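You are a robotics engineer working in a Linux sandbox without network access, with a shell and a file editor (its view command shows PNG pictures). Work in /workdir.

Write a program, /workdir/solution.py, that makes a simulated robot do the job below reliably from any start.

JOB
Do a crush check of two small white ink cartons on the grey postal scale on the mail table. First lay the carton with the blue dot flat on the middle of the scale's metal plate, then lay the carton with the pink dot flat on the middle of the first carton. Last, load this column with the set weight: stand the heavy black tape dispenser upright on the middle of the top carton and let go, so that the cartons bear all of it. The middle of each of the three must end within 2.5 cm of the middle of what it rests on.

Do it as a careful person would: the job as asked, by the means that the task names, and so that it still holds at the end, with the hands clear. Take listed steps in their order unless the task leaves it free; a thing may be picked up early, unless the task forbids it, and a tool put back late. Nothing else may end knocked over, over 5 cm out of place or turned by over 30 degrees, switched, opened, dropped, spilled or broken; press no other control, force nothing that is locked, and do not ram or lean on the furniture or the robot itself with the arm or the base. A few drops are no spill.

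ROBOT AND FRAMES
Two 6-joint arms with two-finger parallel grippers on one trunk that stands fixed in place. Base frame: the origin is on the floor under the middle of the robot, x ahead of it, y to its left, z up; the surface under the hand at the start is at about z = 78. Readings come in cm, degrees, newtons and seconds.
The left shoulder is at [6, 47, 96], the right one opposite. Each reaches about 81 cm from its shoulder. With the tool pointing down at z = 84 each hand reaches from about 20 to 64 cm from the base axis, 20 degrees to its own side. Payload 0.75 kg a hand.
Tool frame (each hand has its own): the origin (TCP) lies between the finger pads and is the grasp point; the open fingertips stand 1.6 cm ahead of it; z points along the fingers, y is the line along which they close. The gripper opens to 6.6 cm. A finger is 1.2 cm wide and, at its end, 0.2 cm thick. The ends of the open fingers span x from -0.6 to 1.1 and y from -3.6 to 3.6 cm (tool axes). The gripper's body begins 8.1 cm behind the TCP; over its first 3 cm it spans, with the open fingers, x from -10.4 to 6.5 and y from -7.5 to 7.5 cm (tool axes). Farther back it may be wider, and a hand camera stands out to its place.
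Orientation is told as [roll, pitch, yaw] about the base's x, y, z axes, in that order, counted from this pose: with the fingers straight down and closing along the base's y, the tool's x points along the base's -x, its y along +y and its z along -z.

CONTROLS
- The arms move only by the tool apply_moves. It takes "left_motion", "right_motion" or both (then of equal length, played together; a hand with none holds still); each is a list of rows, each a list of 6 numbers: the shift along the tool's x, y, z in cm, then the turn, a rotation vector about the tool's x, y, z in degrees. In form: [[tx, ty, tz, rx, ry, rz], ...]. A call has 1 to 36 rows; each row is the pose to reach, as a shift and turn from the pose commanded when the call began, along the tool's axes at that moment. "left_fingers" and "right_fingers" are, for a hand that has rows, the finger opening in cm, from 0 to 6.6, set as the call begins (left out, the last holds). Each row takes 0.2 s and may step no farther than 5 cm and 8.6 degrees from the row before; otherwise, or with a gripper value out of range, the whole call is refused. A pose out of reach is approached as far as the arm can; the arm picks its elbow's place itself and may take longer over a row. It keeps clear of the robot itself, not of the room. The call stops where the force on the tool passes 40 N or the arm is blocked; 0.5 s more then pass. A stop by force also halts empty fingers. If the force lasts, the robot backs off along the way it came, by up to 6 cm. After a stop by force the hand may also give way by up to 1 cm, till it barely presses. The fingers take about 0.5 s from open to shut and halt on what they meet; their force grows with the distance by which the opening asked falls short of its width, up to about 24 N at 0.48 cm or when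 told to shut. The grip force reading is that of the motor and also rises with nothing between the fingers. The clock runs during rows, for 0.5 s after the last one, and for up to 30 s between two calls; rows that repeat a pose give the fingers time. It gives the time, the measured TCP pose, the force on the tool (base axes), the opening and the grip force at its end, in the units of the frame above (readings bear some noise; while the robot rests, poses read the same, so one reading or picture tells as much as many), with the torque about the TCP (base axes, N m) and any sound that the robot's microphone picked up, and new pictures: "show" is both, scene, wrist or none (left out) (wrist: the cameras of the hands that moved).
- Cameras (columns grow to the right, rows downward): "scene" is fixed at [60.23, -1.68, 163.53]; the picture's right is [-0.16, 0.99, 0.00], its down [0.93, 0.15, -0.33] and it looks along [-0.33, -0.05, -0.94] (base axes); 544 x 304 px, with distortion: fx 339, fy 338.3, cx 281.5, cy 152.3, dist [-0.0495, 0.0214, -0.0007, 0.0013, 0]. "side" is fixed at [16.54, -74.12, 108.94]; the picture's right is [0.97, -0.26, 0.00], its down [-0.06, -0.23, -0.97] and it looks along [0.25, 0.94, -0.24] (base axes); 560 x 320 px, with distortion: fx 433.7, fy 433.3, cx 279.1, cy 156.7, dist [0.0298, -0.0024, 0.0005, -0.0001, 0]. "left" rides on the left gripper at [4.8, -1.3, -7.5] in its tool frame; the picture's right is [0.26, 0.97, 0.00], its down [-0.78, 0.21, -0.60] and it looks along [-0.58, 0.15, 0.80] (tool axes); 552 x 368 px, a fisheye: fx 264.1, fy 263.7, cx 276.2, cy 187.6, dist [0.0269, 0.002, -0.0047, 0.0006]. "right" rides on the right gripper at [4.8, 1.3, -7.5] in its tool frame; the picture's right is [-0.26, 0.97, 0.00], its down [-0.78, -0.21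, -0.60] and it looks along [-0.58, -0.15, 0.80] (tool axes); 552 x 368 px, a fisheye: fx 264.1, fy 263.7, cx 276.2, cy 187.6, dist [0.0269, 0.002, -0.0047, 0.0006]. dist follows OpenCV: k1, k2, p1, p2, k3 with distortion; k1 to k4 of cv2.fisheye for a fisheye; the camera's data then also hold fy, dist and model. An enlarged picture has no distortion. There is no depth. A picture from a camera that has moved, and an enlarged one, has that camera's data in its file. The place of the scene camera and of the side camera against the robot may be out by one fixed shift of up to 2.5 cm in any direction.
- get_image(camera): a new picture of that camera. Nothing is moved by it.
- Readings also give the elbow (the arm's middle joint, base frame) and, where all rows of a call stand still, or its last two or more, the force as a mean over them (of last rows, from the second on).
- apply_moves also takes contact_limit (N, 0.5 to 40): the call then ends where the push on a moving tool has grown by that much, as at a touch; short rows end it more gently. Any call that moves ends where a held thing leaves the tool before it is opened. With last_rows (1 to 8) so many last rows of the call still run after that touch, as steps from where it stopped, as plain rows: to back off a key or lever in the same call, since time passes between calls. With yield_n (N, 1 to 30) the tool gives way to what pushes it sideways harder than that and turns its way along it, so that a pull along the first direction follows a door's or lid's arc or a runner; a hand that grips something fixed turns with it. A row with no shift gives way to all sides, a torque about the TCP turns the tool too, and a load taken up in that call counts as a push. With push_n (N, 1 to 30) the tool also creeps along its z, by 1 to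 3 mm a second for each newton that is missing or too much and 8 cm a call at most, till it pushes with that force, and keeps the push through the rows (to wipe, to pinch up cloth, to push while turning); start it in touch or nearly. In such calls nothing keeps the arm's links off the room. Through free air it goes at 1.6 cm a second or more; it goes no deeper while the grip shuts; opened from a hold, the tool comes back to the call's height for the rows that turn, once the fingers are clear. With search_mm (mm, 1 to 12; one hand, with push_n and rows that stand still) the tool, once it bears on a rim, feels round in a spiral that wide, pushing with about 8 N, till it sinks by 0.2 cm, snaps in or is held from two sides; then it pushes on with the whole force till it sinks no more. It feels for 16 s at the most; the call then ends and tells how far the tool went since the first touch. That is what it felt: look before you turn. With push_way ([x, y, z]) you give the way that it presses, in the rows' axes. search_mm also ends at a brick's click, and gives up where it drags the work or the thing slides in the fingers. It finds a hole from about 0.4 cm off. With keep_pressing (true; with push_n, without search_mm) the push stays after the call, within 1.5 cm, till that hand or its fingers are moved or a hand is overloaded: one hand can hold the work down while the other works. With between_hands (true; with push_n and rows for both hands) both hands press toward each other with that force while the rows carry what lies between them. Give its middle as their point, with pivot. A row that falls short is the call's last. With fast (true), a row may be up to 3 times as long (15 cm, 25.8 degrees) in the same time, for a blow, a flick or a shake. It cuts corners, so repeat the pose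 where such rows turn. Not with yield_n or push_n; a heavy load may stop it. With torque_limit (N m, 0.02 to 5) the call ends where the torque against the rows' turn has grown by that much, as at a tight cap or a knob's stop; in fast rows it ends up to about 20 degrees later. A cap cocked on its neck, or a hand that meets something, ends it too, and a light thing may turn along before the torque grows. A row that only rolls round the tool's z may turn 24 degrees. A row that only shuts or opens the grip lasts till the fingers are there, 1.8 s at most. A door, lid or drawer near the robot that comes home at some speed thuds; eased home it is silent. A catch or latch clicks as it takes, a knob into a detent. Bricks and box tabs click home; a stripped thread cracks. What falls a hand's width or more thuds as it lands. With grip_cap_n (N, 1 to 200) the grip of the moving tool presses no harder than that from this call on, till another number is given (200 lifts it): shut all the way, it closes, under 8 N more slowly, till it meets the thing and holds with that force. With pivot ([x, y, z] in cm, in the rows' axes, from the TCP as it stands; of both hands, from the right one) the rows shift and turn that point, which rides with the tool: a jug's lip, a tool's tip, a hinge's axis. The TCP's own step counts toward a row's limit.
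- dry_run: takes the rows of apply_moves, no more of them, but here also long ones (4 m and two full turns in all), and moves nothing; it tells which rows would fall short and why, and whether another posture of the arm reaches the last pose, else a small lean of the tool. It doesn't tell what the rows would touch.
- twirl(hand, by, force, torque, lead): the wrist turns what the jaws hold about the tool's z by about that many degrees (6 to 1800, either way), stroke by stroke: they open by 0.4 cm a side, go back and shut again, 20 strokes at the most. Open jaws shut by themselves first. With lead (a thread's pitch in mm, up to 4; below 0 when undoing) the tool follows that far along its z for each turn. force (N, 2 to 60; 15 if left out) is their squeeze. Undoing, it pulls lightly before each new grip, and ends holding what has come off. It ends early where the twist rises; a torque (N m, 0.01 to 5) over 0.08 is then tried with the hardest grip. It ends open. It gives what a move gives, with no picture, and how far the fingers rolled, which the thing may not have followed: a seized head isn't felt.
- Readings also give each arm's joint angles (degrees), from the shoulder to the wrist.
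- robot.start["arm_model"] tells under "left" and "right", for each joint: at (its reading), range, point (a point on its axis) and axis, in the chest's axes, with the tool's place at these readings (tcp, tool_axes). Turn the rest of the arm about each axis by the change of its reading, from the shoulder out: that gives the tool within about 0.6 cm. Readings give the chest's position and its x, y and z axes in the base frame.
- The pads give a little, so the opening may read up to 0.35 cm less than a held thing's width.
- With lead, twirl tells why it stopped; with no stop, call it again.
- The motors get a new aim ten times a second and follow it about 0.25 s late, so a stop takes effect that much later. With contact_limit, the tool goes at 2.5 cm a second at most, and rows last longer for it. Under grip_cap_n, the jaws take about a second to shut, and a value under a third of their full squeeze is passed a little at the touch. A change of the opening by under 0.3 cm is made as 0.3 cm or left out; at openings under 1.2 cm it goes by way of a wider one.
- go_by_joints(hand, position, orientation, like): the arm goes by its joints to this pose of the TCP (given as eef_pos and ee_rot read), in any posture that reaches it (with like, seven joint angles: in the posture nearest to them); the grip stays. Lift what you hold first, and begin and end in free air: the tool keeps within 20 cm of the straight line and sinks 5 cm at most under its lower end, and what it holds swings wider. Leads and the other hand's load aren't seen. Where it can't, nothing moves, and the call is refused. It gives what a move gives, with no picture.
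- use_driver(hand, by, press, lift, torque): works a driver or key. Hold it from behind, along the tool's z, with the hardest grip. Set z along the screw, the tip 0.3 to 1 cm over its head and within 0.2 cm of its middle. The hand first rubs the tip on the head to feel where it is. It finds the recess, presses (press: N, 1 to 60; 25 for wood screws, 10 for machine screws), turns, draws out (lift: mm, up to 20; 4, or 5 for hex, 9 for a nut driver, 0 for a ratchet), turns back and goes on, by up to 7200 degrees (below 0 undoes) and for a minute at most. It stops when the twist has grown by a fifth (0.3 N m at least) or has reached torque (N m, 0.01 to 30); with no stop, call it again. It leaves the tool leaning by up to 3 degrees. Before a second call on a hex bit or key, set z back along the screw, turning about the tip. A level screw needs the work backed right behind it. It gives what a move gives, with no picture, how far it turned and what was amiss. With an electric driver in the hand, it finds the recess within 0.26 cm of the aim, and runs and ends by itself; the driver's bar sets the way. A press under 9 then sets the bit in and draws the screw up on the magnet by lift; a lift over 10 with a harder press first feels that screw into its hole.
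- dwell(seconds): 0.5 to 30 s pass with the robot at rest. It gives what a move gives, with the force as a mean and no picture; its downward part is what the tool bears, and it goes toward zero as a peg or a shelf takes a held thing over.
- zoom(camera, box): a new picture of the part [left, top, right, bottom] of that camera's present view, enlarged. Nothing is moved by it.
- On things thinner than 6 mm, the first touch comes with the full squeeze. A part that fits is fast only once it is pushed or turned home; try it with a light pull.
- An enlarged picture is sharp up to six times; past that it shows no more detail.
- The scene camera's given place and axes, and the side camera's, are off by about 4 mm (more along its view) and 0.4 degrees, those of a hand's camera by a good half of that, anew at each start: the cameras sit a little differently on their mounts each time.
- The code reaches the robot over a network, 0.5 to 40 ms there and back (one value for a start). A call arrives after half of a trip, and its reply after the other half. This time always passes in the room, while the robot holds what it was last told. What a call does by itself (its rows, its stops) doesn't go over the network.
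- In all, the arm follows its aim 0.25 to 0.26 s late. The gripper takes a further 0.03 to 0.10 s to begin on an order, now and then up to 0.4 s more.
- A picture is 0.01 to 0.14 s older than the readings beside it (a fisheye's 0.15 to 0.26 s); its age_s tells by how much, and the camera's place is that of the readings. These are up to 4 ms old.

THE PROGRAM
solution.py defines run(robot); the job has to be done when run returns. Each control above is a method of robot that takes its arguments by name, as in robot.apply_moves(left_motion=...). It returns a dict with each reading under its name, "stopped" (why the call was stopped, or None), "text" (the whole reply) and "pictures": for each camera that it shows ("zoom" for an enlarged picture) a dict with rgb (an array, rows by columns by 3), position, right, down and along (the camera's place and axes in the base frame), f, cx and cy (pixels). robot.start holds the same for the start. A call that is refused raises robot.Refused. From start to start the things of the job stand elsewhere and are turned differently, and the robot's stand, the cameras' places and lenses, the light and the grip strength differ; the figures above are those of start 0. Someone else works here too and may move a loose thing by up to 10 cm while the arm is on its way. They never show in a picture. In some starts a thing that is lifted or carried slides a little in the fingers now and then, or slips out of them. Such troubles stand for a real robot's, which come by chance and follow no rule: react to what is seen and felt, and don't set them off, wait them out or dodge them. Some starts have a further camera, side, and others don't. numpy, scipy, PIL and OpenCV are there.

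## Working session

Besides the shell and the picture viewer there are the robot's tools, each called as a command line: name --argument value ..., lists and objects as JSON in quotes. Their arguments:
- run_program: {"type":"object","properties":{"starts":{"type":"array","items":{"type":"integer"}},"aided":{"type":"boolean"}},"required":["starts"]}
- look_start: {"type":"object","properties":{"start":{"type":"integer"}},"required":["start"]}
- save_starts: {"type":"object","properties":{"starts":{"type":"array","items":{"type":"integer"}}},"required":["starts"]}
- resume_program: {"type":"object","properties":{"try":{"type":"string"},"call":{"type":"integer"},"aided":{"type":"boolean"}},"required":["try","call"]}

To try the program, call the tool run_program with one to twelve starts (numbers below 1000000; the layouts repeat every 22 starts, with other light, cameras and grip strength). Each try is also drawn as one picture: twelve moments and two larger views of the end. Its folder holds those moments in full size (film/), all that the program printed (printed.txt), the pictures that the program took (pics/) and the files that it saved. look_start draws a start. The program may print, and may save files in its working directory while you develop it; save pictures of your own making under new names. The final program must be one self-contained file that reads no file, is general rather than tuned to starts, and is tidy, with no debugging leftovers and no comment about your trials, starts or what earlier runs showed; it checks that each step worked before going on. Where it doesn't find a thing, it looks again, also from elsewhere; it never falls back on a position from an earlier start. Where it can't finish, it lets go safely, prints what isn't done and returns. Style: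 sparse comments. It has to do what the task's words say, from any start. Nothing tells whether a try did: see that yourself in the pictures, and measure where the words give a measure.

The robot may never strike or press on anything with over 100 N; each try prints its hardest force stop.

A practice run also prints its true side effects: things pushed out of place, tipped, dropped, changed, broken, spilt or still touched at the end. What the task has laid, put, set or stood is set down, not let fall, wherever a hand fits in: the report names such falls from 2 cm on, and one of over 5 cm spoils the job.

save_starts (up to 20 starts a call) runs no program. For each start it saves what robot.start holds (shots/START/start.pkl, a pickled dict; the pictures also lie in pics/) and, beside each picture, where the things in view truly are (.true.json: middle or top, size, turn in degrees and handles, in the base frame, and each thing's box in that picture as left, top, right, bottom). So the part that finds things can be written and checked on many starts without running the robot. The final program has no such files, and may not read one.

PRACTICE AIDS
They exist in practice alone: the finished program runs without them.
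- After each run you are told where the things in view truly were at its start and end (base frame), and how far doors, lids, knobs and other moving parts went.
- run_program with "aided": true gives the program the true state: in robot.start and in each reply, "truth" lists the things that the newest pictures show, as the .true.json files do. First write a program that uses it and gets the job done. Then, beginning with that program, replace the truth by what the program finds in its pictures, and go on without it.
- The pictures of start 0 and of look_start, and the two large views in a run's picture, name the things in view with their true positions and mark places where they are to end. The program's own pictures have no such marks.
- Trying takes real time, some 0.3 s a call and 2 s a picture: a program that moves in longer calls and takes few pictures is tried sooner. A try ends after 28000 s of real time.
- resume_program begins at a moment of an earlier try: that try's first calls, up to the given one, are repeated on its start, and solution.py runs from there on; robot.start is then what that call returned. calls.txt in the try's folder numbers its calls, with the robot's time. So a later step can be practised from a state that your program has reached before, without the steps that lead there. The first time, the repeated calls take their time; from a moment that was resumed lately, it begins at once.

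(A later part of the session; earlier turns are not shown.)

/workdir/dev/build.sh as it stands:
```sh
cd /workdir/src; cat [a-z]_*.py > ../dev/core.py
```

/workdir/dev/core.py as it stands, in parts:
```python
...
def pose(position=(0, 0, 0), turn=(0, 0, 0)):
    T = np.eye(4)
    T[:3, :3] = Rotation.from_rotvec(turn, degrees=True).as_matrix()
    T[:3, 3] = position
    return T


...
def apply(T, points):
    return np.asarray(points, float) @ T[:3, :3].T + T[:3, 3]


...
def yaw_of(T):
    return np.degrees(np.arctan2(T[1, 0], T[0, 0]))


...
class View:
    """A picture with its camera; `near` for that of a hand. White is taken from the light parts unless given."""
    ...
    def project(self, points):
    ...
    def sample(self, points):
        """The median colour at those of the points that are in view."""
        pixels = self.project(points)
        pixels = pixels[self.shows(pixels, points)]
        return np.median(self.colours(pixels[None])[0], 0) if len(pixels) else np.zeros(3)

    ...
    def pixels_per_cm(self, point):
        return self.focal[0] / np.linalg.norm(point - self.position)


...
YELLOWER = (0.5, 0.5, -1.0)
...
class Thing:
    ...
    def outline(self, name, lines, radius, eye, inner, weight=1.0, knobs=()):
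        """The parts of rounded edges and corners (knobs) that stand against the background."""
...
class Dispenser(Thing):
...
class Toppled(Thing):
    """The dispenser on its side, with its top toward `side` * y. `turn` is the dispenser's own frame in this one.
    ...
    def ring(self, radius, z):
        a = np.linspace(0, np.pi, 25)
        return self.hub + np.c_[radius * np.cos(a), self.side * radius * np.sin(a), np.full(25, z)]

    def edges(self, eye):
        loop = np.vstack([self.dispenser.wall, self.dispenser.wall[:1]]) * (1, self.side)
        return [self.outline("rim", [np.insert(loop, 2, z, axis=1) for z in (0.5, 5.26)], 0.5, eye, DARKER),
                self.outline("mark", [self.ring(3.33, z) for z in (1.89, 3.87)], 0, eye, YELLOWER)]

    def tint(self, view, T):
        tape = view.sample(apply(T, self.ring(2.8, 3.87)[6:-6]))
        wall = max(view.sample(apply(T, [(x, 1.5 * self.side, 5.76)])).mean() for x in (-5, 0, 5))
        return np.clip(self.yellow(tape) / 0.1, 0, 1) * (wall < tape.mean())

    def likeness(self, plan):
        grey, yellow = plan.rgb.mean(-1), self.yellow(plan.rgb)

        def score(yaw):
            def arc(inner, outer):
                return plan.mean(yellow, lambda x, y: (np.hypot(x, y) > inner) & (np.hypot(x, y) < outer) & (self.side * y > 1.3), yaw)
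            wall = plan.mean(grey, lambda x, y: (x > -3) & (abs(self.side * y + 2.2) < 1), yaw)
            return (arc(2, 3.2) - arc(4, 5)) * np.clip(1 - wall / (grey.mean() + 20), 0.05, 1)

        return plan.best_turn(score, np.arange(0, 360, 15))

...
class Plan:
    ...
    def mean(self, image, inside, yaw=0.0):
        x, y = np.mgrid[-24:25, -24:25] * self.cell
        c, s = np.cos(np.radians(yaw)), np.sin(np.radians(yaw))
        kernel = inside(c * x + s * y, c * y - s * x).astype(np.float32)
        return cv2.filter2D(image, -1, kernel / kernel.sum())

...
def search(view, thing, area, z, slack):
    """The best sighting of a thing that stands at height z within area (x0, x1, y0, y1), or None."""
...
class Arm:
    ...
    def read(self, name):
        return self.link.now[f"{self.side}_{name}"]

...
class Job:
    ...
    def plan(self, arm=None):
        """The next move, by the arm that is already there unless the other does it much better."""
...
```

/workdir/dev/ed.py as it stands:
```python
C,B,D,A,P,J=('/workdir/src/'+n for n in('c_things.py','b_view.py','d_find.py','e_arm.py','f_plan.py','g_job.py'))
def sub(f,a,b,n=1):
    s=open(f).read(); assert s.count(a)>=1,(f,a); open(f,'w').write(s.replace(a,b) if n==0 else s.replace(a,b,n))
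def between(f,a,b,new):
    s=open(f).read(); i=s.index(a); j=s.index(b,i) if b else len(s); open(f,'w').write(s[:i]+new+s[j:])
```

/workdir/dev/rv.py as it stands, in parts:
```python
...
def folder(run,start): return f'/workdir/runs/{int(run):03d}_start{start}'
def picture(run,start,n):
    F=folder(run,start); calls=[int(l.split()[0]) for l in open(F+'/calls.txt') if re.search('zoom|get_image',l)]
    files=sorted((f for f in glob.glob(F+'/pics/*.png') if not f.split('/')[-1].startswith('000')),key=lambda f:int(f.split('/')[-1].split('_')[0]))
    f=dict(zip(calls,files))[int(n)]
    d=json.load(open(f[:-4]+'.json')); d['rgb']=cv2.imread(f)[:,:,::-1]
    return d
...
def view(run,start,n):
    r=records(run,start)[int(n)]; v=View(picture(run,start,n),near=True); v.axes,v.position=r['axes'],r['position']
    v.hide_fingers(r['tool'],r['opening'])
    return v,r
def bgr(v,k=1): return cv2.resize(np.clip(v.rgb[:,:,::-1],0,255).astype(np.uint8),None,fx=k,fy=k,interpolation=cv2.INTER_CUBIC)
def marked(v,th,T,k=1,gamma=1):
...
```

```bash
cd /workdir/dev; sed -n 1330,1880p core.py
```

```text
FROM_SCENE = (5, 5, 0.7, 0.7, 0.7, 20)
FROM_HAND = (5, 5, 1.5, 3, 3, 20)


def turned_like(thing, T, like):
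    """A carton looks the same from both ends."""
    return T @ flat(0, 0, 0, 180) if isinstance(thing, Carton) and T[:3, 0] @ like[:3, 0] < 0 else T


class Job:
    def __init__(self, robot):
        self.link, self.room = Link(robot), Room()
        self.arms = [Arm(self.link, side) for side in ("left", "right")]
        self.scene, self.scene_shift = View(robot.start["pictures"]["scene"]), np.eye(4)
        self.stacker, self.plate, self.move, self.failed = None, None, None, []

    # -- getting about

    def drawn_in(self, arm, T, points):
        """The pose, moved as far as needed into reach and off the machines."""
        T = pose((min(0, self.room.back - 1.5 - apply(T, points)[:, 0].max()), 0, 0)) @ T
        for _ in range(3):
            stretch = arm.stretch(T)
            T = pose(unit(stretch * (1, 1, 0)) * min(0, REACH - np.linalg.norm(stretch))) @ T
        return T

    def crossing(self, arm, target):
        """Both ends of the lowest clear level way from above the tool to above the target."""
        points, droop = arm.open_hand, 0
        if arm.load:
            points, droop = np.vstack([points, apply(arm.held, arm.load.hull(2))]), 1.0 if arm.load.heavy else arm.swing
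        for level in np.arange(max(arm.tool[2, 3], target[2, 3]), 115, 0.5):
            start, end = (self.drawn_in(arm, raised(T, level - T[2, 3]), points) for T in (arm.upright, target))
            swept = np.vstack([apply(T, points) for T in between(start, end, np.linspace(0, 1, 3 + int(apart(start, end) / 2)))])
            if swept[:, 2].min() > TABLE + 1.4 and self.room.distance(swept - UP * droop, arm.load).min() > 2.2:
                return [start, end]
        raise Setback(f"no clear way for the {arm.side} hand")

    def travel(self, arm, target):
        way = self.crossing(arm, target)
        if arm.load is None:
            arm.move(way + [self.drawn_in(arm, target, arm.open_hand)], 3.5)
            return
        if way[0][2, 3] > arm.tool[2, 3] + 0.5 and not arm.rise(way[0]):
            raise Setback(f"the {arm.side} arm does not get the {arm.load.name} up")
        arm.check_grip()
        arm.move(way[1:], 2.0)
        arm.check_grip()

    def hover(self, arm, hold, thing):
        """Go above and behind a hold, where the hand's camera has the whole thing in view."""
        height = thing.look_height + 5
        back = unit(hold[:3, 0] * (1, 1, 0)) * (1.5 + height * np.hypot(*hold[:2, 2]) / abs(hold[2, 2]))
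        T = pose(back + UP * height) @ level_shift(thing.pose, pose(apply(hold, TIP))) @ hold
        while self.room.distance(apply(T, arm.open_hand)).min() < 2:
            T = raised(T, 1)
        self.work_with(arm)
        self.travel(arm, T)

    def park(self, arms):
        for arm in arms:
            rest = fingers_at(25, 45 * np.sign(arm.shoulder[1]), 103, 0, 0)
            if apart(arm.tool, rest) > 5:
                arm.anchor()
                high = self.drawn_in(arm, raised(arm.tool, max(0, 101 - arm.tool[2, 3])), arm.open_hand)
                arm.move([high, rest], 4)

    def work_with(self, arm):
        self.park([other for other in self.arms if other is not arm])
        arm.anchor()

    # -- looking

    def spot(self, view, thing, area):
        """A sure sighting of the thing within the area, on the table or on another thing; or None."""
        places = [(area, TABLE)]
        if thing is not self.room.scale:
            places += [(round_about(other.pose, other.size[0] / 2 + 3), other.top()[2, 3]) for other in self.room.bearers(thing)]
        best = None
        for place, z in sorted(places, key=lambda place: 0 if thing.pose is None else abs(place[1] - thing.pose[2, 3])):
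            seen = search(view, thing, place, z, FROM_HAND if view.near else FROM_SCENE)
            if seen and seen.quality > (best.quality if best else thing.sure) and abs(seen.pose[2, 3] - z) < 2.4:
                best = seen
                if best.quality > thing.sure + 0.15:
                    break
        return best

    def scene_view(self, points):
        """The scene camera's view, enlarged round the points."""
        view = View(self.link.picture("scene", self.scene.box_round(apply(inv(self.scene_shift), points), 0)))
        view.move(self.scene_shift)
        return view

    def overviews(self):
        """Sets of views of the table: first from the scene camera, then from the hands."""
        x0, x1, y0, y1 = WORK_AREA
        self.park(self.arms)
        views = [self.scene_view(box_points((x0, y, TABLE), (x1, y + 42, TABLE + 6), 99)) for y in np.linspace(y0, y1 - 42, 3)]
        yield views
        left, right = self.arms
        for arm, x, y, heading in ((left, 32, 0, -10), (left, 40, 16, -20), (right, 32, -20, 0), (right, 42, -8, 20),
                                   (right, 44, -28, 10), (right, 22, -16, 20), (left, 22, 6, -25), (left, 28, 24, -10)):
            self.work_with(arm)
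            self.travel(arm, fingers_at(x, y, 99, heading, 0))
            yield [arm.look()]

    def resting(self, view, thing, T):
        """Where a thing seen from afar must be on its line of sight to rest on something."""
        if thing is self.room.scale:
            return levelled(T, TABLE)
        sight = T[:3, 3] - view.position
        for z in sorted([TABLE] + [other.top()[2, 3] for other in self.room.bearers(thing)], reverse=True):
            point = view.position + sight * (z - view.position[2]) / sight[2]
            if abs(self.room.floor(thing, point) - z) < 0.5:
                return flat(*point, yaw_of(T))
        return levelled(T, TABLE)

    def survey(self, needed):
        """Look for all lost things till the needed ones are found."""
        for views in self.overviews():
            for thing in self.room.things:
                sightings = [(seen, view) for view in views if thing.lost and (seen := self.spot(view, thing, WORK_AREA))]
                if sightings:
                    seen, view = max(sightings, key=lambda pair: pair[0].quality * pair[0].shown)
                    self.room.found(thing, self.resting(view, thing, seen.pose))
            if not any(thing.lost for thing in needed):
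                return
        missing = [thing for thing in needed if thing.lost]
        if missing[-1].fell and isinstance(missing[-1], Dispenser):
            self.stand_up(missing[-1])
        raise Setback("not found: " + ", ".join(thing.name for thing in missing))

    def find_plate(self):
        """Measure the scale from close by, which also tells the scene camera's true place."""
        room, scale = self.room, self.room.scale
        arm = min(self.arms, key=lambda arm: np.linalg.norm(arm.shoulder - scale.pose[:3, 3]))
        room.bound()
        self.work_with(arm)
        for x, z in ((-13, 17), (-15, 21), (-10, 20)):
            self.travel(arm, scale.pose @ fingers_at(x, 0, z, 0, 0))
            view = arm.look()
            seen = self.spot(view, scale, scale.surroundings(12))
            if seen and apart(seen.pose, scale.pose) < 7:
                break
        else:
            scale.lost = True
            raise Setback("the scale is not where it seemed to be")
        measured = levelled(arm.straighten(view, seen.pose, yaw_of(scale.pose)))
        shift = level_shift(measured, scale.pose)
        self.scene_shift = shift @ self.scene_shift
        for thing in room.others(scale):
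            thing.pose = shift @ thing.pose
        scale.pose, self.plate, self.stacker = measured, measured, arm
        room.bound()

    @staticmethod
    def measured(arm, view, thing, seen):
        """The pose of a thing seen from close by. It corrects the hand's error at the same time."""
        T = turned_like(thing, seen.pose, thing.pose)
        unmoved = apart(T, thing.pose) < 2.5 and abs(wrapped(yaw_of(T) - yaw_of(thing.pose))) < 9
        T = arm.straighten(view, T, yaw_of(thing.pose) if unmoved else None)
        return T if tilt_of(T) > 7 else levelled(T)

    def sight(self, view, thing):
        """A sure sighting of the thing near its last place, level or leaning; or None."""
        seen = self.spot(view, thing, thing.surroundings(14))
        if isinstance(thing, Carton) and (seen is None or seen.quality < thing.certain):
            aslant = search_aslant(view, thing, thing.surroundings(6), thing.pose[2, 3] + 1)
            if aslant and aslant.quality > (seen.quality if seen else thing.sure) + 0.1:
                return aslant
        return seen

    def inspect(self, arm, thing):
        """Find the thing from the hand above it, and its neighbours in the same picture."""
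        room, view = self.room, arm.look()
        seen = self.sight(view, thing)
        if seen is None or seen.quality < 0.7:
            # An enlarged picture is exposed for what it shows.
            closer = self.sight(arm.look(apply((seen or thing).pose, thing.hull())), thing)
            seen = max(filter(None, (seen, closer)), key=lambda seen: seen.quality, default=None)
        if seen is None or (apart(seen.pose, thing.pose) > 4 and seen.quality < 0.7):
            thing.lost = True
            raise Setback(f"the {thing.name} is not where it was")
        thing.pose, thing.fell = self.measured(arm, view, thing, seen), False
        scale = room.scale
        bare = view.without(apply(other.pose, other.hull()) for other in room.others(scale))
        plate = max((fit(bare, scale, guess, guess, (1, 1, 0.3, 0.7, 0.7, 2)) for guess in near(scale.pose)[:3]),
                    key=lambda plate: round(plate.rim, 1))
        over = thing in room.above(scale)
        if plate.shown > (0.15 if over else 0.3) and plate.rim > 0.75 and apart(plate.pose, scale.pose) < 2.5:
            room.correct(scale, levelled(plate.pose), but=thing)
        elif over and plate.shown > 0.15 and plate.rim < 0.5:
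            scale.lost = thing.lost = True
        for other in room.loose():
            if other is not thing and not other.lost and apart(other.pose, thing.pose) < 22 and not room.above(other):
                self.refresh(view, other)

    @staticmethod
    def refresh(view, thing):
        seen = fit(view, thing, thing.pose, thing.pose, (1, 1, 0.3, 0.7, 0.7, 2))
        if seen.shown > 0.6 and seen.quality < thing.sure:
            seen = search(view, thing, thing.surroundings(12), thing.pose[2, 3], (5, 5, 0.5, 1, 1, 20))
        if seen and seen.shown > 0.3 and seen.quality > thing.sure + 0.1:
            thing.pose = levelled(turned_like(thing, seen.pose, thing.pose))

    @staticmethod
    def measure_load(arm):
        """Find where the held thing now sits in the fingers. False if the picture doesn't tell."""
        thing = arm.load
        for enlarged in (None, apply(arm.tool @ arm.held, thing.hull())):
            view = arm.look(enlarged)
            for turns, least in (((0,), 0.5), (thing.swings, 0.75)):
                guesses = [raised(arm.tool @ pose(turn=(0, turn, 0)) @ arm.held, -slid)
                           for turn in turns for slid in np.arange(0, thing.lip - 0.5, 0.7)]
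                seen = best_fit(view, thing, guesses, (1, 1, 1, 3, 3, 2))
                if seen and seen.quality > least:
                    arm.held = pinched(inv(arm.tool) @ seen.pose)
                    return True
        return False

    def check_support(self, support):
        """See from the scene camera whether what is to bear the held thing has been moved."""
        x0, x1, y0, y1 = area = support.surroundings(14)
        z = support.pose[2, 3]
        view = self.scene_view(np.vstack([box_points((x0, y0, z), (x1, y1, z + 3), 99), apply(support.pose, 1.6 * support.hull())]))
        seen = search(view, support, area, z, FROM_SCENE)
        if seen and seen.quality > support.sure and apart(self.resting(view, support, seen.pose), support.pose) > 1.8:
            support.lost = self.room.scale.lost = True
            raise Setback(f"the {support.name} has been moved")

    # -- handling

    def planner(self, arms):
        return Planner(self.room, arms, self.stacker, self.failed)

    def plan(self, arm=None):
        """The next move, by the arm that is already there unless the other does it much better."""
        move = self.planner(self.arms).next_move()
        if move is None:
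            loose = self.room.loose()
            for thing in loose:
                thing.lost = not self.room.above(thing)
            self.room.scale.lost = True
            raise Setback(f"no way to take the {loose[0].name}")
        if arm not in (None, move.arm):
            own = self.planner([arm]).next_move()
            if own and own.cost < move.cost + 2.5:
                return own
        return move

    def approach(self):
        """Bring a hand over the next thing, and settle the move by what is seen from there."""
        move = self.plan()
        for _ in range(4):
            arm, thing = move.arm, move.thing
            hold = thing.pose @ move.grip
            self.failed.append(hold)
            self.hover(arm, hold, thing)
            self.inspect(arm, thing)
            self.failed.pop()
            if not self.room.loose():
                return None
            move = self.plan(arm)
            if move.arm is arm and move.thing is thing and apart(thing.pose @ move.grip, hold) < 5:
                return move
        raise Setback(f"no steady view of the {thing.name}")

    def line_up(self, move):
        """Measure the thing from just above the hold. Gives the tool's pose at the hold."""
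        arm, thing = move.arm, move.thing
        above = thing.off(thing.pose @ move.grip, thing.look_height)
        arm.move(self.crossing(arm, raised(above, 2)) + [above], 1.5)
        arm.settle(above, (0.5, 0.3, 0.5))
        view = arm.look(apply(thing.pose, thing.hull()))
        seen = best_fit(view, thing, near(thing.pose), (2, 2, 1, 2, 2, 4))
        if seen is None or seen.quality < thing.sure or apart(seen.pose, thing.pose) > 1.2:
            self.failed.append(thing.pose @ move.grip)
            raise Setback(f"the {thing.name} has shifted")
        thing.pose = self.measured(arm, view, thing, seen)
        return thing.pose @ move.grip

    def take(self, move):
        arm, thing, target = move.arm, move.thing, self.line_up(move)
        lip = thing.lip - apply(move.grip, TIP)[2]
        arm.settle(thing.off(target, lip + 0.8), (0.4, 0.12, 0.4))
        for height in np.arange(lip - 0.9, -1, -1.4).clip(0):
            arm.move([thing.off(target, height)], 0.6, learn=height > 0)
            if (arm.tool - target)[:3, 3] @ thing.pose[:3, 2] - height > 0.65:
                self.failed.append(target)
                raise Setback(f"the fingers are held up at the {thing.name}")
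        arm.settle(target, (0.4, 0.25, 0.25), 2)
        held = pinched(inv(arm.tool) @ thing.pose)
        arm.fingers(0)
        if not arm.grips():
            self.failed.append(target)
            raise Setback(f"the fingers missed the {thing.name}")
        arm.load, arm.held, arm.unloaded_lag, self.move = thing, held, arm.lag.copy(), move
        if not self.lift(arm):
            self.lower_and_let_go(arm)
            self.failed.append(target)
            raise Setback(f"the {thing.name} is too heavy for the {arm.side} arm there")
        arm.check_grip()
        self.measure_load(arm)
        if arm.holds_barely() or tilt_of(inv(held) @ arm.held) > 10:
            self.lower_and_let_go(arm)
            raise Setback(f"the {thing.name} has slid in the fingers")

    def lift(self, arm):
        """Raise the load a little. It is first slid clear of the machines and, if heavy, near enough to the shoulder."""
        thing = arm.load
        hold = self.room.way_out(thing, thing.pose) @ arm.tool
        if apart(hold, arm.tool) > 0.3:
            arm.move([hold], 0.7, learn=False)
        outward = flat(0, 0, 0, arm.bearing(hold[:3, 3]))[:3, 0]
        for _ in range(3):
            if thing.heavy and arm.lever(hold) > arm.strength:
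                slides = list(self.planner([arm]).slides(arm, thing, hold @ arm.held, inv(arm.held)))
                if slides:
                    hold, arm.lag = max(slides, key=lambda slide: slide[0])[1] @ hold, arm.unloaded_lag.copy()
                    arm.move([raised(hold, 0.3)], 0.7, learn=False)
            arm.lag = arm.unloaded_lag + thing.heavy * arm.heavy_lag
            # Going a little outward keeps the frictions of shoulder and elbow from adding up in the force reading.
            if arm.rise(pose(1.8 * UP + 0.3 * outward) @ hold):
                return True
            arm.strength = min(arm.strength, arm.lever(hold)) - 2
        return False

    def set_down(self, move):
        arm, thing, room = move.arm, move.thing, self.room
        support = room.support(thing) if move.kind == "stack" else None
        goal, height = move.goal, 2.6 if support and thing.heavy else 1.8
        if support:
            room.correct(room.scale, self.plate, but=thing)
            goal = flat(*support.top()[:3, 3], yaw_of(goal))
            self.travel(arm, pose((-11, -11 * np.sign(arm.shoulder[1]), height)) @ arm.holding(goal))
            self.check_support(support)
            if arm.holds_barely() if self.measure_load(arm) else arm.swing > 0:
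                move.tries += 2
                raise Setback(f"the {thing.name} has slid in the fingers")
        self.travel(arm, raised(arm.holding(goal), height))
        if not self.land(arm, goal):
            for other in [support] if support else room.loose():
                other.lost = other is not thing
            move.goal = levelled(thing.pose)
            raise Setback(f"the place for the {thing.name} is not as it was seen")
        down = arm.tool
        self.let_go(arm)
        if support:
            self.hover(arm, down, thing)
            self.inspect(arm, thing)
            # Heights are hard to tell from above, so an odd one is checked from afar.
            thing.lost |= abs(thing.pose[2, 3] - support.top()[2, 3]) > 1.2
            self.scene_shift = level_shift(room.scale.pose, self.plate) @ self.scene_shift
            self.plate = room.scale.pose

    def land(self, arm, goal):
        """Lower the load onto the goal. False if nothing bears it at that height."""
        thing = arm.load
        clear = 1.2 if self.measure_load(arm) else thing.lip - 0.6 + arm.swing
        down = arm.holding(goal)
        clear += goal[2, 3] - apply(down @ arm.held, thing.hull())[:, 2].min()
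        gap = arm.tool[2, 3] - down[2, 3]
        if thing.heavy:
            clear = min(clear, gap)
        if clear > 0.7:
            arm.move([raised(down, max(clear, gap)), raised(down, clear)], 0.7)
            arm.settle(raised(down, clear), (0.3, 0.3, 9), 3)
        if not arm.touch_down(down, 2.0):
            return False
        if arm.tool[2, 3] < down[2, 3] + 1.1:
            return True
        doubt = 1.1 if self.measure_load(arm) else thing.lip - 0.6
        return arm.tool[2, 3] < arm.holding(goal)[2, 3] + doubt

    def let_go(self, arm):
        thing, rests = arm.load, levelled(arm.tool @ arm.held)
        arm.lag = arm.unloaded_lag
        arm.ease()
        arm.fingers(FULL_OPEN)
        thing.pose, thing.fell, arm.load = levelled(rests, self.room.floor(thing, rests[:3, 3])), False, None
        arm.move([raised(arm.tool, thing.look_height)], 0.7)

    def pull(self, move):
        arm, thing, target = move.arm, move.thing, self.line_up(move)
        self.failed.append(target)
        arm.fingers(0)
        arm.move([raised(target, 1.2)], 0.7)
        arm.settle(raised(target, 1.2), (0.2, 0.2, 0.3), 3)
        touches = arm.touch_down(target, 0.6)
        pressing = raised(target, arm.tool[2, 3] - target[2, 3] - (0.7 if touches else 0.2))
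        shift = level_shift(move.goal, thing.pose)
        arm.move([shift @ pressing], 0.6, learn=False)
        thing.pose = shift @ thing.pose
        arm.move([raised(arm.tool, 4)], 1)
        arm.fingers(FULL_OPEN)

    def stand_up(self, thing):
        """If a fallen dispenser lies on its side, make one move toward standing it up."""
        self.park(self.arms)
        x0, x1, y0, y1 = area = thing.surroundings(22)
        view = self.scene_view(box_points((x0, y0, TABLE), (x1, y1, TABLE), 99))
        sightings = [(seen, lying) for lying in (Toppled(thing, 1), Toppled(thing, -1)) if (seen := self.spot(view, lying, area))]
        if not sightings:
            return
        seen, lying = max(sightings, key=lambda pair: pair[0].quality)
        lying.pose = self.resting(view, thing, seen.pose)
        thing.pose = lying.pose @ lying.turn
        move = self.planner(self.arms).righting(thing, lying)
        if move is None:
            raise Setback(f"no way to stand the {thing.name} up")
        print(f"{move.kind}: {thing.name}, {move.arm.side} hand")
        arm, tips = move.arm, move.kind == "tip"
        way = lying.arc if tips else [np.eye(4), raised(inv(lying.pose) @ move.goal, 0.3)]
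        self.hover(arm, lying.pose @ way[0] @ move.grip, lying)
        view = arm.look()
        seen = max((fit(view, lying, T, T, FROM_HAND) for T in near(lying.pose)), key=lambda seen: seen.rim)
        if seen.rim > 0.8:
            start, *rest = self.measured(arm, view, lying, seen) @ way @ move.grip
            arm.move([raised(start, 4)], 1.5)
            arm.fingers(0 if tips else FULL_OPEN)
            arm.settle(raised(start, 2.2), (0.3, 0.3, 0.3))
            arm.move([start], 0.6)
            arm.fingers(0)
            arm.move(rest, 0.4, learn=False)
            thing.pose = move.goal @ lying.standing
        raise Setback(f"the {thing.name} lay on its side")

    def put_aside(self, arm):
        """Set the load on free table, right below if there is room."""
        thing, room, tries = arm.load, self.room, self.move.tries
        thing.pose = levelled(arm.tool @ arm.held)
        free = room.distance(apply(levelled(thing.pose, TABLE), thing.hull(1.5)), thing).min() > 1 and thing.pose[0, 3] > room.front + 3
        move = None if free or tries > 5 else self.planner([arm]).relay(thing, room.support(thing), {arm: [(inv(arm.held), 0)]})
        if move is None:
            self.lower_and_let_go(arm)
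        else:
            self.move, move.tries = move, max(tries, 3)
            self.set_down(move)

    def lower_and_let_go(self, arm):
        thing, down = arm.load, arm.holding(levelled(arm.tool @ arm.held, TABLE))
        for _ in range(8):
            with suppress(Setback):
                arm.touch_down(down, 2.5)
                if arm.swing > 0 and arm.tool[2, 3] > down[2, 3] + 1.2:
                    self.lay_flat(arm, down)
                break
        self.let_go(arm)
        thing.fell = True

    def lay_flat(self, arm, down):
        """A carton that has swung down touches with one end first. Turn it level round that end."""
        x, _, z = apply(inv(arm.held), PADS)
        radius, away = np.hypot(abs(x) + arm.load.size[0] / 2, z), np.sign(x) * (down @ arm.held)[:3, 0]
        angles = np.linspace(np.arcsin(min(0.97, (arm.tool[2, 3] - down[2, 3] + z) / radius)), np.arcsin(z / radius), 10)
        arc = [pose(radius * (np.cos(a) - np.cos(angles[-1])) * away + (radius * np.sin(a) - z) * UP) @ down for a in angles]
        shift = self.drawn_in(arm, arc[0], arm.open_hand) @ inv(arc[0])
        arm.move([raised(arm.tool, 1.5), raised(shift @ arc[0], 1.5)], 0.7, learn=False)
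        for T in arc:
            arm.move([shift @ T], 0.7, learn=False)
            if arm.tool[2, 3] > T[2, 3] + 1.5:
                return

    # -- the whole

    def advance(self):
        """Do one step. True when the column stands."""
        room, move = self.room, self.move
        if move and move.arm.load:
            move.tries += 1
            if move.tries < 3 and (move.kind != "stack" or room.seated(room.support(move.thing))):
                self.set_down(move)
            else:
                self.put_aside(move.arm)
        if room.scale.lost or self.plate is None:
            self.plate = None
            self.survey([room.scale])
            self.find_plate()
        if any(thing.lost for thing in room.layers):
            self.survey(room.layers)
        move = self.approach() if room.loose() else None
        if move is None:
            return True
        print(f"{move.kind}: {move.thing.name}, {move.arm.side} hand")
        if move.kind == "pull":
            self.pull(move)
        else:
            self.take(move)
            self.set_down(move)
        return False

    def recover(self):
        """Get the hands into free air, knowing what they hold."""
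        for arm in self.arms:
            thing = arm.load
            if thing and not arm.grips():
                if arm.pinches():
                    self.lower_and_let_go(arm)
                thing.pose, thing.lost, thing.fell = levelled(arm.tool @ arm.held, TABLE), True, True
                arm.load, arm.lag = None, arm.unloaded_lag
            if arm.load is None and arm.pinches():
                arm.fingers(FULL_OPEN)
            if arm.tool[2, 3] < 99 and not (arm.load and arm.load.heavy):
                arm.move([self.drawn_in(arm, raised(arm.upright, 2 if arm.load else 6), arm.open_hand)], 1.0)
                arm.anchor()
            if arm.load is None and arm.read("opening") < FULL_OPEN - 0.1:
                arm.fingers(FULL_OPEN)

    def work(self):
        trouble, setbacks = False, 0
        for _ in range(40):
            try:
                if trouble:
                    self.recover()
                trouble = False
                if self.advance():
                    return
            except Setback as setback:
                print(setback)
                trouble, setbacks = True, setbacks + 1
                if setbacks > 14:
                    return

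    def finish(self):
        """Empty the hands, take them clear and tell how far the job got."""
        steps = [self.recover] if self.room.loose() else []
        for arm in self.arms:
            steps += [lambda arm=arm: arm.load and self.put_aside(arm), lambda arm=arm: arm.load and self.lower_and_let_go(arm),
                      lambda arm=arm: arm.load or self.park([arm])]
        for step in steps:
            try:
                step()
            except Setback as setback:
                print(setback)
        loose = self.room.loose()
        print("not done: " + ", ".join(f"the {thing.name} is not in place" for thing in loose) if loose else "done")


def run(robot):
    job = Job(robot)
    try:
        job.work()
    finally:
        job.finish()
```

```bash
cd /workdir/dev; cat ex.sh; ./ex.sh 42 190 "no way" 1 26 26
```

```text
#!/bin/sh
# ex.sh RUN START pattern nth before after
f=/workdir/runs/$(printf %03d $1)_start$2/log.txt
n=$(grep -n "$3" $f | sed -n "$4p" | cut -d: -f1); a=$((n-$5)); [ $a -lt 1 ] && a=1
sed -n "$a,$((n+$6))p" $f | sed -E 's/ +/ /g; s/\[ /[/g; s/ \]/]/g; s/\(the readings.*//; s/; the commanded.*//; s/tape dispenser/disp/g; s/ carton//g; s/ mount.*//; s/ lag \[.*//; s/stopped in row/STOP/; s/: the force on.*/ F/; s/\{.camera.: //; s/, .box.*//' | cut -c1-140
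 #60 145.7s l 3r [51.03 16.88 84.28] F[-12.1 7.2 5.2] o5.81 d47 
 #61 146.8s l 3r [51.1 16.84 84.01] F[0.3 0.2 11.2] o5.81 d47 
 touch True 0.08 miss [-0.22 -0.08 -0.01]
 #62 147.5s l 1r [51.1 16.83 84.01] F[-6. 4.2 2.] o5.81 d47 
 fingers 6.6
 #63 149.3s l 5r [51.13 16.78 84.03] F[5.7 -3.6 2.] o6.60 d47 
 #64 151.6s l 9r [50.87 16.98 85.81] F[0. 1.1 -8.2] o6.60 d47 
 #65 153.5s l 7r [47.38 19.32 92.41] F[15.6 -10.5 -1.2] o6.60 d44 
 #66 get_image 'left'}
 search blue z81.9: (50.9,17.2,82.1 y-34 t2.1) m1.00 r1.00 s1.00 TRUE(51.3,17.2,82.3 y-34 t0)@66
 error left [-1.78 0.67 1.23] -> (51.2,16.9,82.2 y-34 t0.0)
 fit scale: (51.0,16.9,77.7 y1 t0.4) m0.00 r0.98 s0.28 TRUE(51.0,17.0,78.0 y0 t0)@66
 fit scale: (51.0,16.9,77.7 y1 t0.4) m0.00 r0.98 s0.28 TRUE(51.0,17.0,78.0 y0 t0)@66
 fit scale: (51.0,16.9,77.7 y1 t0.4) m0.00 r0.98 s0.28 TRUE(51.0,17.0,78.0 y0 t0)@66
 fit pink: (58.7,1.5,78.1 y1 t0.1) m1.00 r1.00 s0.40 TRUE(58.9,1.4,78.0 y0 t0)@66
APPROACH
plan pull pink right x-2.7 z2.4 p51 h48 c13.6 from (58.7,1.5,78.1 y1 t0.0) to (56.7,-2.0,78.1 y1 t0.0)
 #67 158.0s l 16r [25.05 45.01 104.94] F[9.6 -1.1 5.] o6.60 d34 
 #68 163.5s r 25r [50.5 -8.05 89.42] F[4.5 -0.4 6.4] o6.60 d45 
 #69 get_image 'right'}
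 search pink z78.0: (57.6,2.3,77.5 y3 t2.3) m0.96 r1.00 s1.00 TRUE(58.9,1.4,78.0 y0 t0)@69
 error right [1.6 -1.48 -1.34] -> (58.4,1.8,77.7 y1 t0.0)
 fit scale: (50.9,15.7,77.9 y1 t0.4) m0.00 r0.97 s0.42 TRUE(51.0,17.0,78.0 y0 t0)@69
 fit scale: (50.9,14.9,78.1 y1 t0.4) m0.00 r0.92 s0.42 TRUE(51.0,17.0,78.0 y0 t0)@69
 fit scale: (50.7,16.9,77.5 y1 t1.0) m0.00 r0.96 s0.42 TRUE(51.0,17.0,78.0 y0 t0)@69
 fit disp: (44.1,-14.0,77.8 y1 t0.0) m0.00 r0.00 s0.00 TRUE(43.3,-13.5,78.0 y0 t0)@69
PRINT no way to take the pink
RECOVER
 #70 166.8s r 11r [50.31 -8.02 93.89] F[-1.8 -1.4 -10.2] o6.60 d46 
SURVEY
 #71 171.0s r 18r [25.3 -45.24 105.34] F[9.7 2.6 4.3] o6.60 d35 
 #72 zoom 'scene'
 #73 zoom 'scene'
 #74 zoom 'scene'
 search scale z78.0: (45.7,-2.6,78.2 y94 t0.2) m0.44 r0.50 s0.68 TRUE(51.0,17.0,78.0 y0 t0)@74
 search scale z78.0: (51.0,17.0,78.1 y1 t0.1) m1.00 r0.91 s0.76 TRUE(51.0,17.0,78.0 y0 t0)@74
 search scale z78.0: (51.0,16.9,78.3 y0 t0.2) m0.86 r0.87 s1.00 TRUE(51.0,17.0,78.0 y0 t0)@74
 search pink z78.0: (23.6,-14.4,78.1 y25 t0.1) m0.58 r0.61 s1.00 TRUE(58.9,1.4,78.0 y0 t0)@74
 search pink z82.4: None TRUE(58.9,1.4,78.0 y0 t0)@74
 search pink z84.9: None TRUE(58.9,1.4,78.0 y0 t0)@74
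 search pink z78.0: (59.1,1.2,78.0 y0 t0.0) m1.00 r1.00 s1.00 TRUE(58.9,1.4,78.0 y0 t0)@74
 search pink z78.0: (59.1,1.3,78.0 y0 t0.1) m1.00 r1.00 s1.00 TRUE(58.9,1.4,78.0 y0 t0)@74
 search disp z78.0: (43.5,-13.9,77.7 y1 t0.0) m1.00 r0.66 s1.00 TRUE(43.3,-13.5,78.0 y0 t0)@74
 search disp z80.4: None TRUE(43.3,-13.5,78.0 y0 t0)@74
 search disp z82.4: None TRUE(43.3,-13.5,78.0 y0 t0)@74
 search disp z84.9: None TRUE(43.3,-13.5,78.0 y0 t0)@74
 search disp z78.0: (43.5,-13.9,77.9 y1 t0.1) m1.00 r0.62 s1.00 TRUE(43.3,-13.5,78.0 y0 t0)@74
 search disp z80.4: (63.0,-1.4,80.2 y86 t0.0) m0.63 r0.25 s1.00 TRUE(43.3,-13.5,78.0 y0 t0)@74
 search disp z82.4: (39.1,19.7,82.7 y91 t0.5) m0.69 r0.54 s0.76 TRUE(43.3,-13.5,78.0 y0 t0)@74
 search disp z84.9: None TRUE(43.3,-13.5,78.0 y0 t0)@74
 search disp z78.0: (61.2,-7.6,78.0 y-91 t0.1) m0.38 r0.38 s0.98 TRUE(43.3,-13.5,78.0 y0 t0)@74
 search disp z80.4: (63.0,-1.4,80.2 y87 t0.0) m0.62 r0.23 s1.00 TRUE(43.3,-13.5,78.0 y0 t0)@74
 search disp z82.4: (50.9,28.4,82.4 y-1 t0.0) m0.37 r0.25 s0.62 TRUE(43.3,-13.5,78.0 y0 t0)@74
```

```bash
cat /tmp/v3.py; echo ------; cat /tmp/v2.py; cat /workdir/dev/rv.py; ls /workdir/runs | tail -30 | tr '\n' ' '
```

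```text
from rv import *
import re
D=Dispenser('d'); S=[Toppled(D,s) for s in (1,-1)]
ims=[]
for run,s in ((41,12),(41,1)):
    n=int(re.findall(r'#(\d+) zoom',open(folder(run,s)+'/log.txt').read())[-1])
    v=View(picture(run,s,n)); best=None
    for t in S:
        seen=search(v,t,(20,60,-35,10),78,FROM_SCENE)
        print(s,t.side,None if seen is None else (seen.pose[:3,3],round(yaw_of(seen.pose)),np.round([seen.quality,seen.mark,seen.rim,seen.tint,seen.shown],2)))
        if seen and (best is None or seen.rim>best[0].rim): best=seen,t
    ims.append(np.vstack([cv2.resize(bgr(v),(700,420)),cv2.resize(marked(v,best[1],best[0].pose) if best else bgr(v),(700,420))]))
cv2.imwrite('/tmp/m.png',np.hstack(ims))
------
from rv import *
import time
D=Dispenser('d'); S=[Toppled(D,s) for s in (1,-1)]
ims=[]
vs=[View(picture(31,115,n)) for n in (134,135,136)]+[view(31,115,n)[0] for n in (138,143,149,152)]
v=View(picture(36,115,3+163) if 0 else json.load(open('/workdir/runs/036_start115/pics/169_right.json'))|{'rgb':cv2.imread('/workdir/runs/036_start115/pics/169_right.png')[:,:,::-1]},True)
r=records(36,115)[3]; v.axes,v.position=r['axes'],r['position']; v.hide_fingers(r['tool'],r['opening']); vs.append(v)
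for k,v in enumerate(vs):
    best=None
    for s in S:
        t=time.time(); seen=search(v,s,WORK_AREA,78,FROM_HAND if v.near else FROM_SCENE)
        print(k,s.side,None if seen is None else (seen.pose[:3,3],round(yaw_of(seen.pose)),round(tilt_of(seen.pose),1),np.round([seen.quality,seen.mark,seen.rim,seen.tint,seen.shown],2)),round(time.time()-t,1))
        if seen and (best is None or seen.quality>best[0].quality): best=seen,s
    ims.append(cv2.resize(marked(v,best[1],best[0].pose) if best else bgr(v),(480,320)))
cv2.imwrite('/tmp/m.png',np.vstack([np.hstack(ims[:4]),np.hstack(ims[4:])]))
"""rebuild the views of a run: rv.view(run,start,call) -> View, record"""
from util import *
import re,os
def folder(run,start): return f'/workdir/runs/{int(run):03d}_start{start}'
def picture(run,start,n):
    F=folder(run,start); calls=[int(l.split()[0]) for l in open(F+'/calls.txt') if re.search('zoom|get_image',l)]
    files=sorted((f for f in glob.glob(F+'/pics/*.png') if not f.split('/')[-1].startswith('000')),key=lambda f:int(f.split('/')[-1].split('_')[0]))
    f=dict(zip(calls,files))[int(n)]
    d=json.load(open(f[:-4]+'.json')); d['rgb']=cv2.imread(f)[:,:,::-1]
    return d
def records(run,start): return {r['n']:r for r in pickle.load(open(folder(run,start)+'/views.pkl','rb'))}
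def view(run,start,n):
    r=records(run,start)[int(n)]; v=View(picture(run,start,n),near=True); v.axes,v.position=r['axes'],r['position']
    v.hide_fingers(r['tool'],r['opening'])
    return v,r
def bgr(v,k=1): return cv2.resize(np.clip(v.rgb[:,:,::-1],0,255).astype(np.uint8),None,fx=k,fy=k,interpolation=cv2.INTER_CUBIC)
def marked(v,th,T,k=1,gamma=1):
    im=bgr(v,k)
    if gamma!=1: im=(255*(im/255.)**gamma).astype(np.uint8)
    close=max(1.0,.07*v.pixels_per_cm(T[:3,3])); tr=Trace(v,th,T,3*close)
    if len(tr.points)<1: return im
    o,c=tr.nearest(3*close); good=(abs(o)<close)&(c>.01)
    for p,n,g in zip(tr.pixels,tr.names,good):
        cv2.circle(im,(int(((p[0]+.5)*k-.5)*16),int(((p[1]+.5)*k-.5)*16)),30 if g else 24,(0,255,0) if g else (0,0,255),-1,cv2.LINE_AA,4)
    return im
TH={'blue carton':things()['blue'],'pink carton':things()['pink'],'tape dispenser':things()['disp'],'scale':things()['scale']}
035_start133 036_start115 037_start134 037_start135 037_start136 037_start137 037_start138 037_start139 037_start140 037_start141 037_start142 037_start143 037_start144 037_start145 038_start115 039_start15 039_start4 040_start4 040_start7 041_start1 041_start12 041_start4 042_start156 042_start167 042_start168 042_start175 042_start178 042_start189 042_start190 042_start197 
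```

```bash
cd /workdir/dev; cat > /tmp/v4.py <<'EOF'
from rv import *
import re
D=Dispenser('d'); S=[Toppled(D,s) for s in (1,-1)]
cases=[]
for run,s in ((38,115),(39,15),(39,4),(40,4),(40,7),(41,1),(41,12),(41,4)):
    L=open(folder(run,s)+'/log.txt').read().split('\n')
    for i,l in enumerate(L):
        m=re.match(r'\s+#(\d+) zoom .*scene',l)
        if m and 'zoom' not in L[i+1] and 'zoom' not in L[i-1] and 'tape disp' in L[i+1]:
            t=re.search(r'TRUE\((.*?),(.*?),(.*?) y(\S+) t(\S+)\)',L[i+1])
            if t and float(t[5])>45: cases.append((run,s,int(m[1]),float(t[1]),float(t[2])))
ims=[]
for run,s,n,x,y in cases:
    try: v=View(picture(run,s,n))
    except Exception as e: print(run,s,n,'skip'); continue
    best=None
    for t in S:
        seen=search(v,t,(x-22,x+22,y-22,y+22),78,FROM_SCENE)
        print(run,s,n,(x,y),t.side,None if seen is None else (seen.pose[:2,3].round(1).tolist(),round(yaw_of(seen.pose)),np.round([seen.quality,seen.mark,seen.rim,seen.tint],2).tolist()))
        if seen and (best is None or seen.quality>best[0].quality): best=seen,t
    im=marked(v,best[1],best[0].pose) if best else bgr(v)
    c=v.project([x,y,80]).astype(int); r=int(13*v.pixels_per_cm(np.array([x,y,80.])))
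    im=cv2.copyMakeBorder(im,r,r,r,r,0)[c[1]:c[1]+2*r,c[0]:c[0]+2*r]
    ims.append(cv2.resize(im,(300,300)))
while len(ims)%5: ims.append(0*ims[0])
cv2.imwrite('/tmp/m.png',np.vstack([np.hstack(ims[k:k+5]) for k in range(0,len(ims),5)]))
EOF
PYTHONPATH=/workdir/dev:$PYTHONPATH python3 /tmp/v4.py
```

```text
38 115 25 skip
40 4 159 (35.5, 1.1) 1 ([37.4, -3.4], 47, [0.87, 1.0, 0.87, 1.0])
40 4 159 (35.5, 1.1) -1 ([37.3, -3.2], -133, [0.13, 0.16, 0.82, 0.99])
40 4 166 (35.5, 1.1) 1 ([37.4, -3.4], 47, [0.93, 1.0, 0.93, 1.0])
40 4 166 (35.5, 1.1) -1 ([23.3, -0.8], 109, [0.17, 0.33, 0.52, 1.0])
40 4 177 (35.5, 1.1) 1 ([37.4, -3.4], 47, [0.9, 1.0, 0.9, 1.0])
40 4 177 (35.5, 1.1) -1 ([23.5, -0.5], 105, [0.15, 0.37, 0.4, 1.0])
40 4 188 (35.5, 1.1) 1 ([37.4, -3.4], 47, [0.85, 0.96, 0.89, 1.0])
40 4 188 (35.5, 1.1) -1 ([37.3, -3.2], -133, [0.17, 0.23, 0.83, 0.91])
40 4 199 (35.5, 1.1) 1 ([37.4, -3.5], 47, [0.9, 1.0, 0.9, 1.0])
40 4 199 (35.5, 1.1) -1 ([23.7, -0.0], 101, [0.24, 0.46, 0.51, 1.0])
40 7 102 (40.2, -3.1) 1 ([42.5, -5.9], 31, [0.77, 0.92, 0.84, 1.0])
40 7 102 (40.2, -3.1) -1 ([39.3, -8.7], -129, [0.0, 0.96, 0.26, 0.0])
40 7 187 (37.9, -6.9) 1 ([41.4, -8.4], 63, [0.71, 0.75, 0.95, 1.0])
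40 7 187 (37.9, -6.9) -1 ([20.9, 12.4], 153, [0.17, 0.43, 0.39, 1.0])
41 1 138 (36.3, -12.0) 1 ([36.7, -7.3], 144, [0.2, 0.43, 0.57, 0.81])
41 1 138 (36.3, -12.0) -1 ([35.3, -8.2], -15, [0.39, 0.87, 0.52, 0.86])
41 12 109 (37.6, -7.5) 1 ([23.5, -10.5], -106, [0.05, 0.47, 0.37, 0.29])
41 12 109 (37.6, -7.5) -1 ([23.4, -12.8], 151, [0.0, 0.62, 0.38, 0.0])
41 4 156 (41.0, -4.0) 1 ([36.8, -4.2], -139, [0.24, 0.39, 0.62, 1.0])
41 4 156 (41.0, -4.0) -1 ([37.7, -3.1], 41, [0.89, 0.9, 0.98, 1.0])
41 4 174 (44.4, -6.3) 1 ([42.0, -3.7], -166, [0.15, 0.3, 0.51, 1.0])
41 4 174 (44.4, -6.3) -1 ([41.3, -5.3], 38, [0.86, 0.86, 1.0, 1.0])
41 4 229 (35.6, 0.8) 1 ([37.5, -3.8], 46, [0.89, 1.0, 0.89, 1.0])
41 4 229 (35.6, 0.8) -1 ([23.4, -2.4], 115, [0.19, 0.46, 0.42, 1.0])
```

```bash
cd /workdir/dev; cp -r ../src src_ctx9; python3 - <<'EOF'
from ed import *
sub(C,'''    @staticmethod
    def yellow(rgb):
        return (rgb[..., :2].min(-1) - rgb[..., 2]) / (rgb.mean(-1) + 60)
''','''    @staticmethod
    def vivid(rgb):
        """High on the roll's side, which is yellow or glares."""
        grey = rgb.mean(-1) + 60
        return (rgb[..., :2].min(-1) - rgb[..., 2]) / grey + 0.4 * np.log(grey)
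''')
sub(C,'''self.outline("mark", [self.ring(3.33, z) for z in (1.89, 3.87)], 0, eye, YELLOWER)]''','''self.outline("mark", [self.ring(3.33, z) for z in (1.89, 3.87)], 0, eye, (0.7, 0.7, -0.8))]''')
sub(C,'''        tape = view.sample(apply(T, self.ring(2.8, 3.87)[6:-6]))
''','''        tape, beyond = (view.sample(apply(T, self.ring(radius, 3.87)[6:-6])) for radius in (2.8, 5))
''')
sub(C,'''np.clip(self.yellow(tape) / 0.1, 0, 1)''','''np.clip((self.vivid(tape) - self.vivid(beyond)) / 0.05, 0, 1)''')
sub(C,'''grey, yellow = plan.rgb.mean(-1), self.yellow(plan.rgb)''','''grey, vivid = plan.rgb.mean(-1), self.vivid(plan.rgb)''')
sub(C,'''return plan.mean(yellow, lambda x, y: (np.hypot(x, y) > inner) & (np.hypot(x, y) < outer) & (self.side * y > 1.3), yaw)''','''return plan.mean(vivid, lambda x, y: (abs(np.hypot(x, y) - radius) < 0.6) & (self.side * y > 1.3), yaw)''')
sub(C,'def arc(inner, outer):','def arc(radius):')
sub(C,'(arc(2, 3.2) - arc(4, 5))','(arc(2.6) - arc(4.5))')
EOF
sh build.sh; PYTHONPATH=/workdir/dev:$PYTHONPATH python3 /tmp/v4.py
```

```text
38 115 25 skip
40 4 159 (35.5, 1.1) 1 ([37.2, -3.3], 47, [0.47, 0.54, 0.87, 1.0])
40 4 159 (35.5, 1.1) -1 ([25.5, 0.6], -77, [0.34, 0.74, 0.45, 1.0])
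40 4 166 (35.5, 1.1) 1 ([37.2, -3.4], 47, [0.47, 0.5, 0.94, 1.0])
40 4 166 (35.5, 1.1) -1 ([25.4, 0.3], -81, [0.32, 0.74, 0.43, 1.0])
40 4 177 (35.5, 1.1) 1 ([37.2, -3.4], 47, [0.46, 0.5, 0.91, 1.0])
40 4 177 (35.5, 1.1) -1 ([25.3, 0.2], -90, [0.36, 0.65, 0.56, 1.0])
40 4 188 (35.5, 1.1) 1 ([37.2, -3.2], 47, [0.52, 0.58, 0.89, 1.0])
40 4 188 (35.5, 1.1) -1 ([25.3, 0.3], -82, [0.33, 0.78, 0.43, 1.0])
40 4 199 (35.5, 1.1) 1 ([37.2, -3.4], 47, [0.53, 0.58, 0.92, 1.0])
40 4 199 (35.5, 1.1) -1 ([25.5, 0.6], -78, [0.35, 0.82, 0.42, 1.0])
40 7 102 (40.2, -3.1) 1 ([42.3, -5.9], 31, [0.83, 0.96, 0.86, 1.0])
40 7 102 (40.2, -3.1) -1 ([28.9, 11.9], -99, [0.0, 0.5, 0.32, 0.0])
40 7 187 (37.9, -6.9) 1 ([41.3, -8.4], 63, [0.86, 0.88, 0.98, 1.0])
40 7 187 (37.9, -6.9) -1 ([26.1, 8.9], -119, [0.1, 0.26, 0.39, 1.0])
41 1 138 (36.3, -12.0) 1 ([29.8, -6.9], 156, [0.26, 0.55, 0.47, 1.0])
41 1 138 (36.3, -12.0) -1 ([23.5, -0.1], 60, [0.35, 0.78, 0.44, 1.0])
41 12 109 (37.6, -7.5) 1 ([26.8, -6.4], -126, [0.23, 0.66, 0.34, 1.0])
41 12 109 (37.6, -7.5) -1 ([21.7, -8.3], -44, [0.01, 0.15, 0.39, 0.1])
41 4 156 (41.0, -4.0) 1 ([53.3, 13.8], -39, [0.14, 0.52, 0.26, 1.0])
41 4 156 (41.0, -4.0) -1 ([37.7, -3.1], 41, [0.94, 0.95, 0.98, 1.0])
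41 4 174 (44.4, -6.3) 1 ([41.4, -5.4], -143, [0.09, 0.34, 0.7, 0.4])
41 4 174 (44.4, -6.3) -1 ([41.4, -5.3], 38, [0.95, 0.95, 1.0, 1.0])
41 4 229 (35.6, 0.8) 1 ([37.3, -3.6], 46, [0.58, 0.65, 0.88, 1.0])
41 4 229 (35.6, 0.8) -1 ([25.6, 0.8], -75, [0.39, 0.83, 0.47, 1.0])
```

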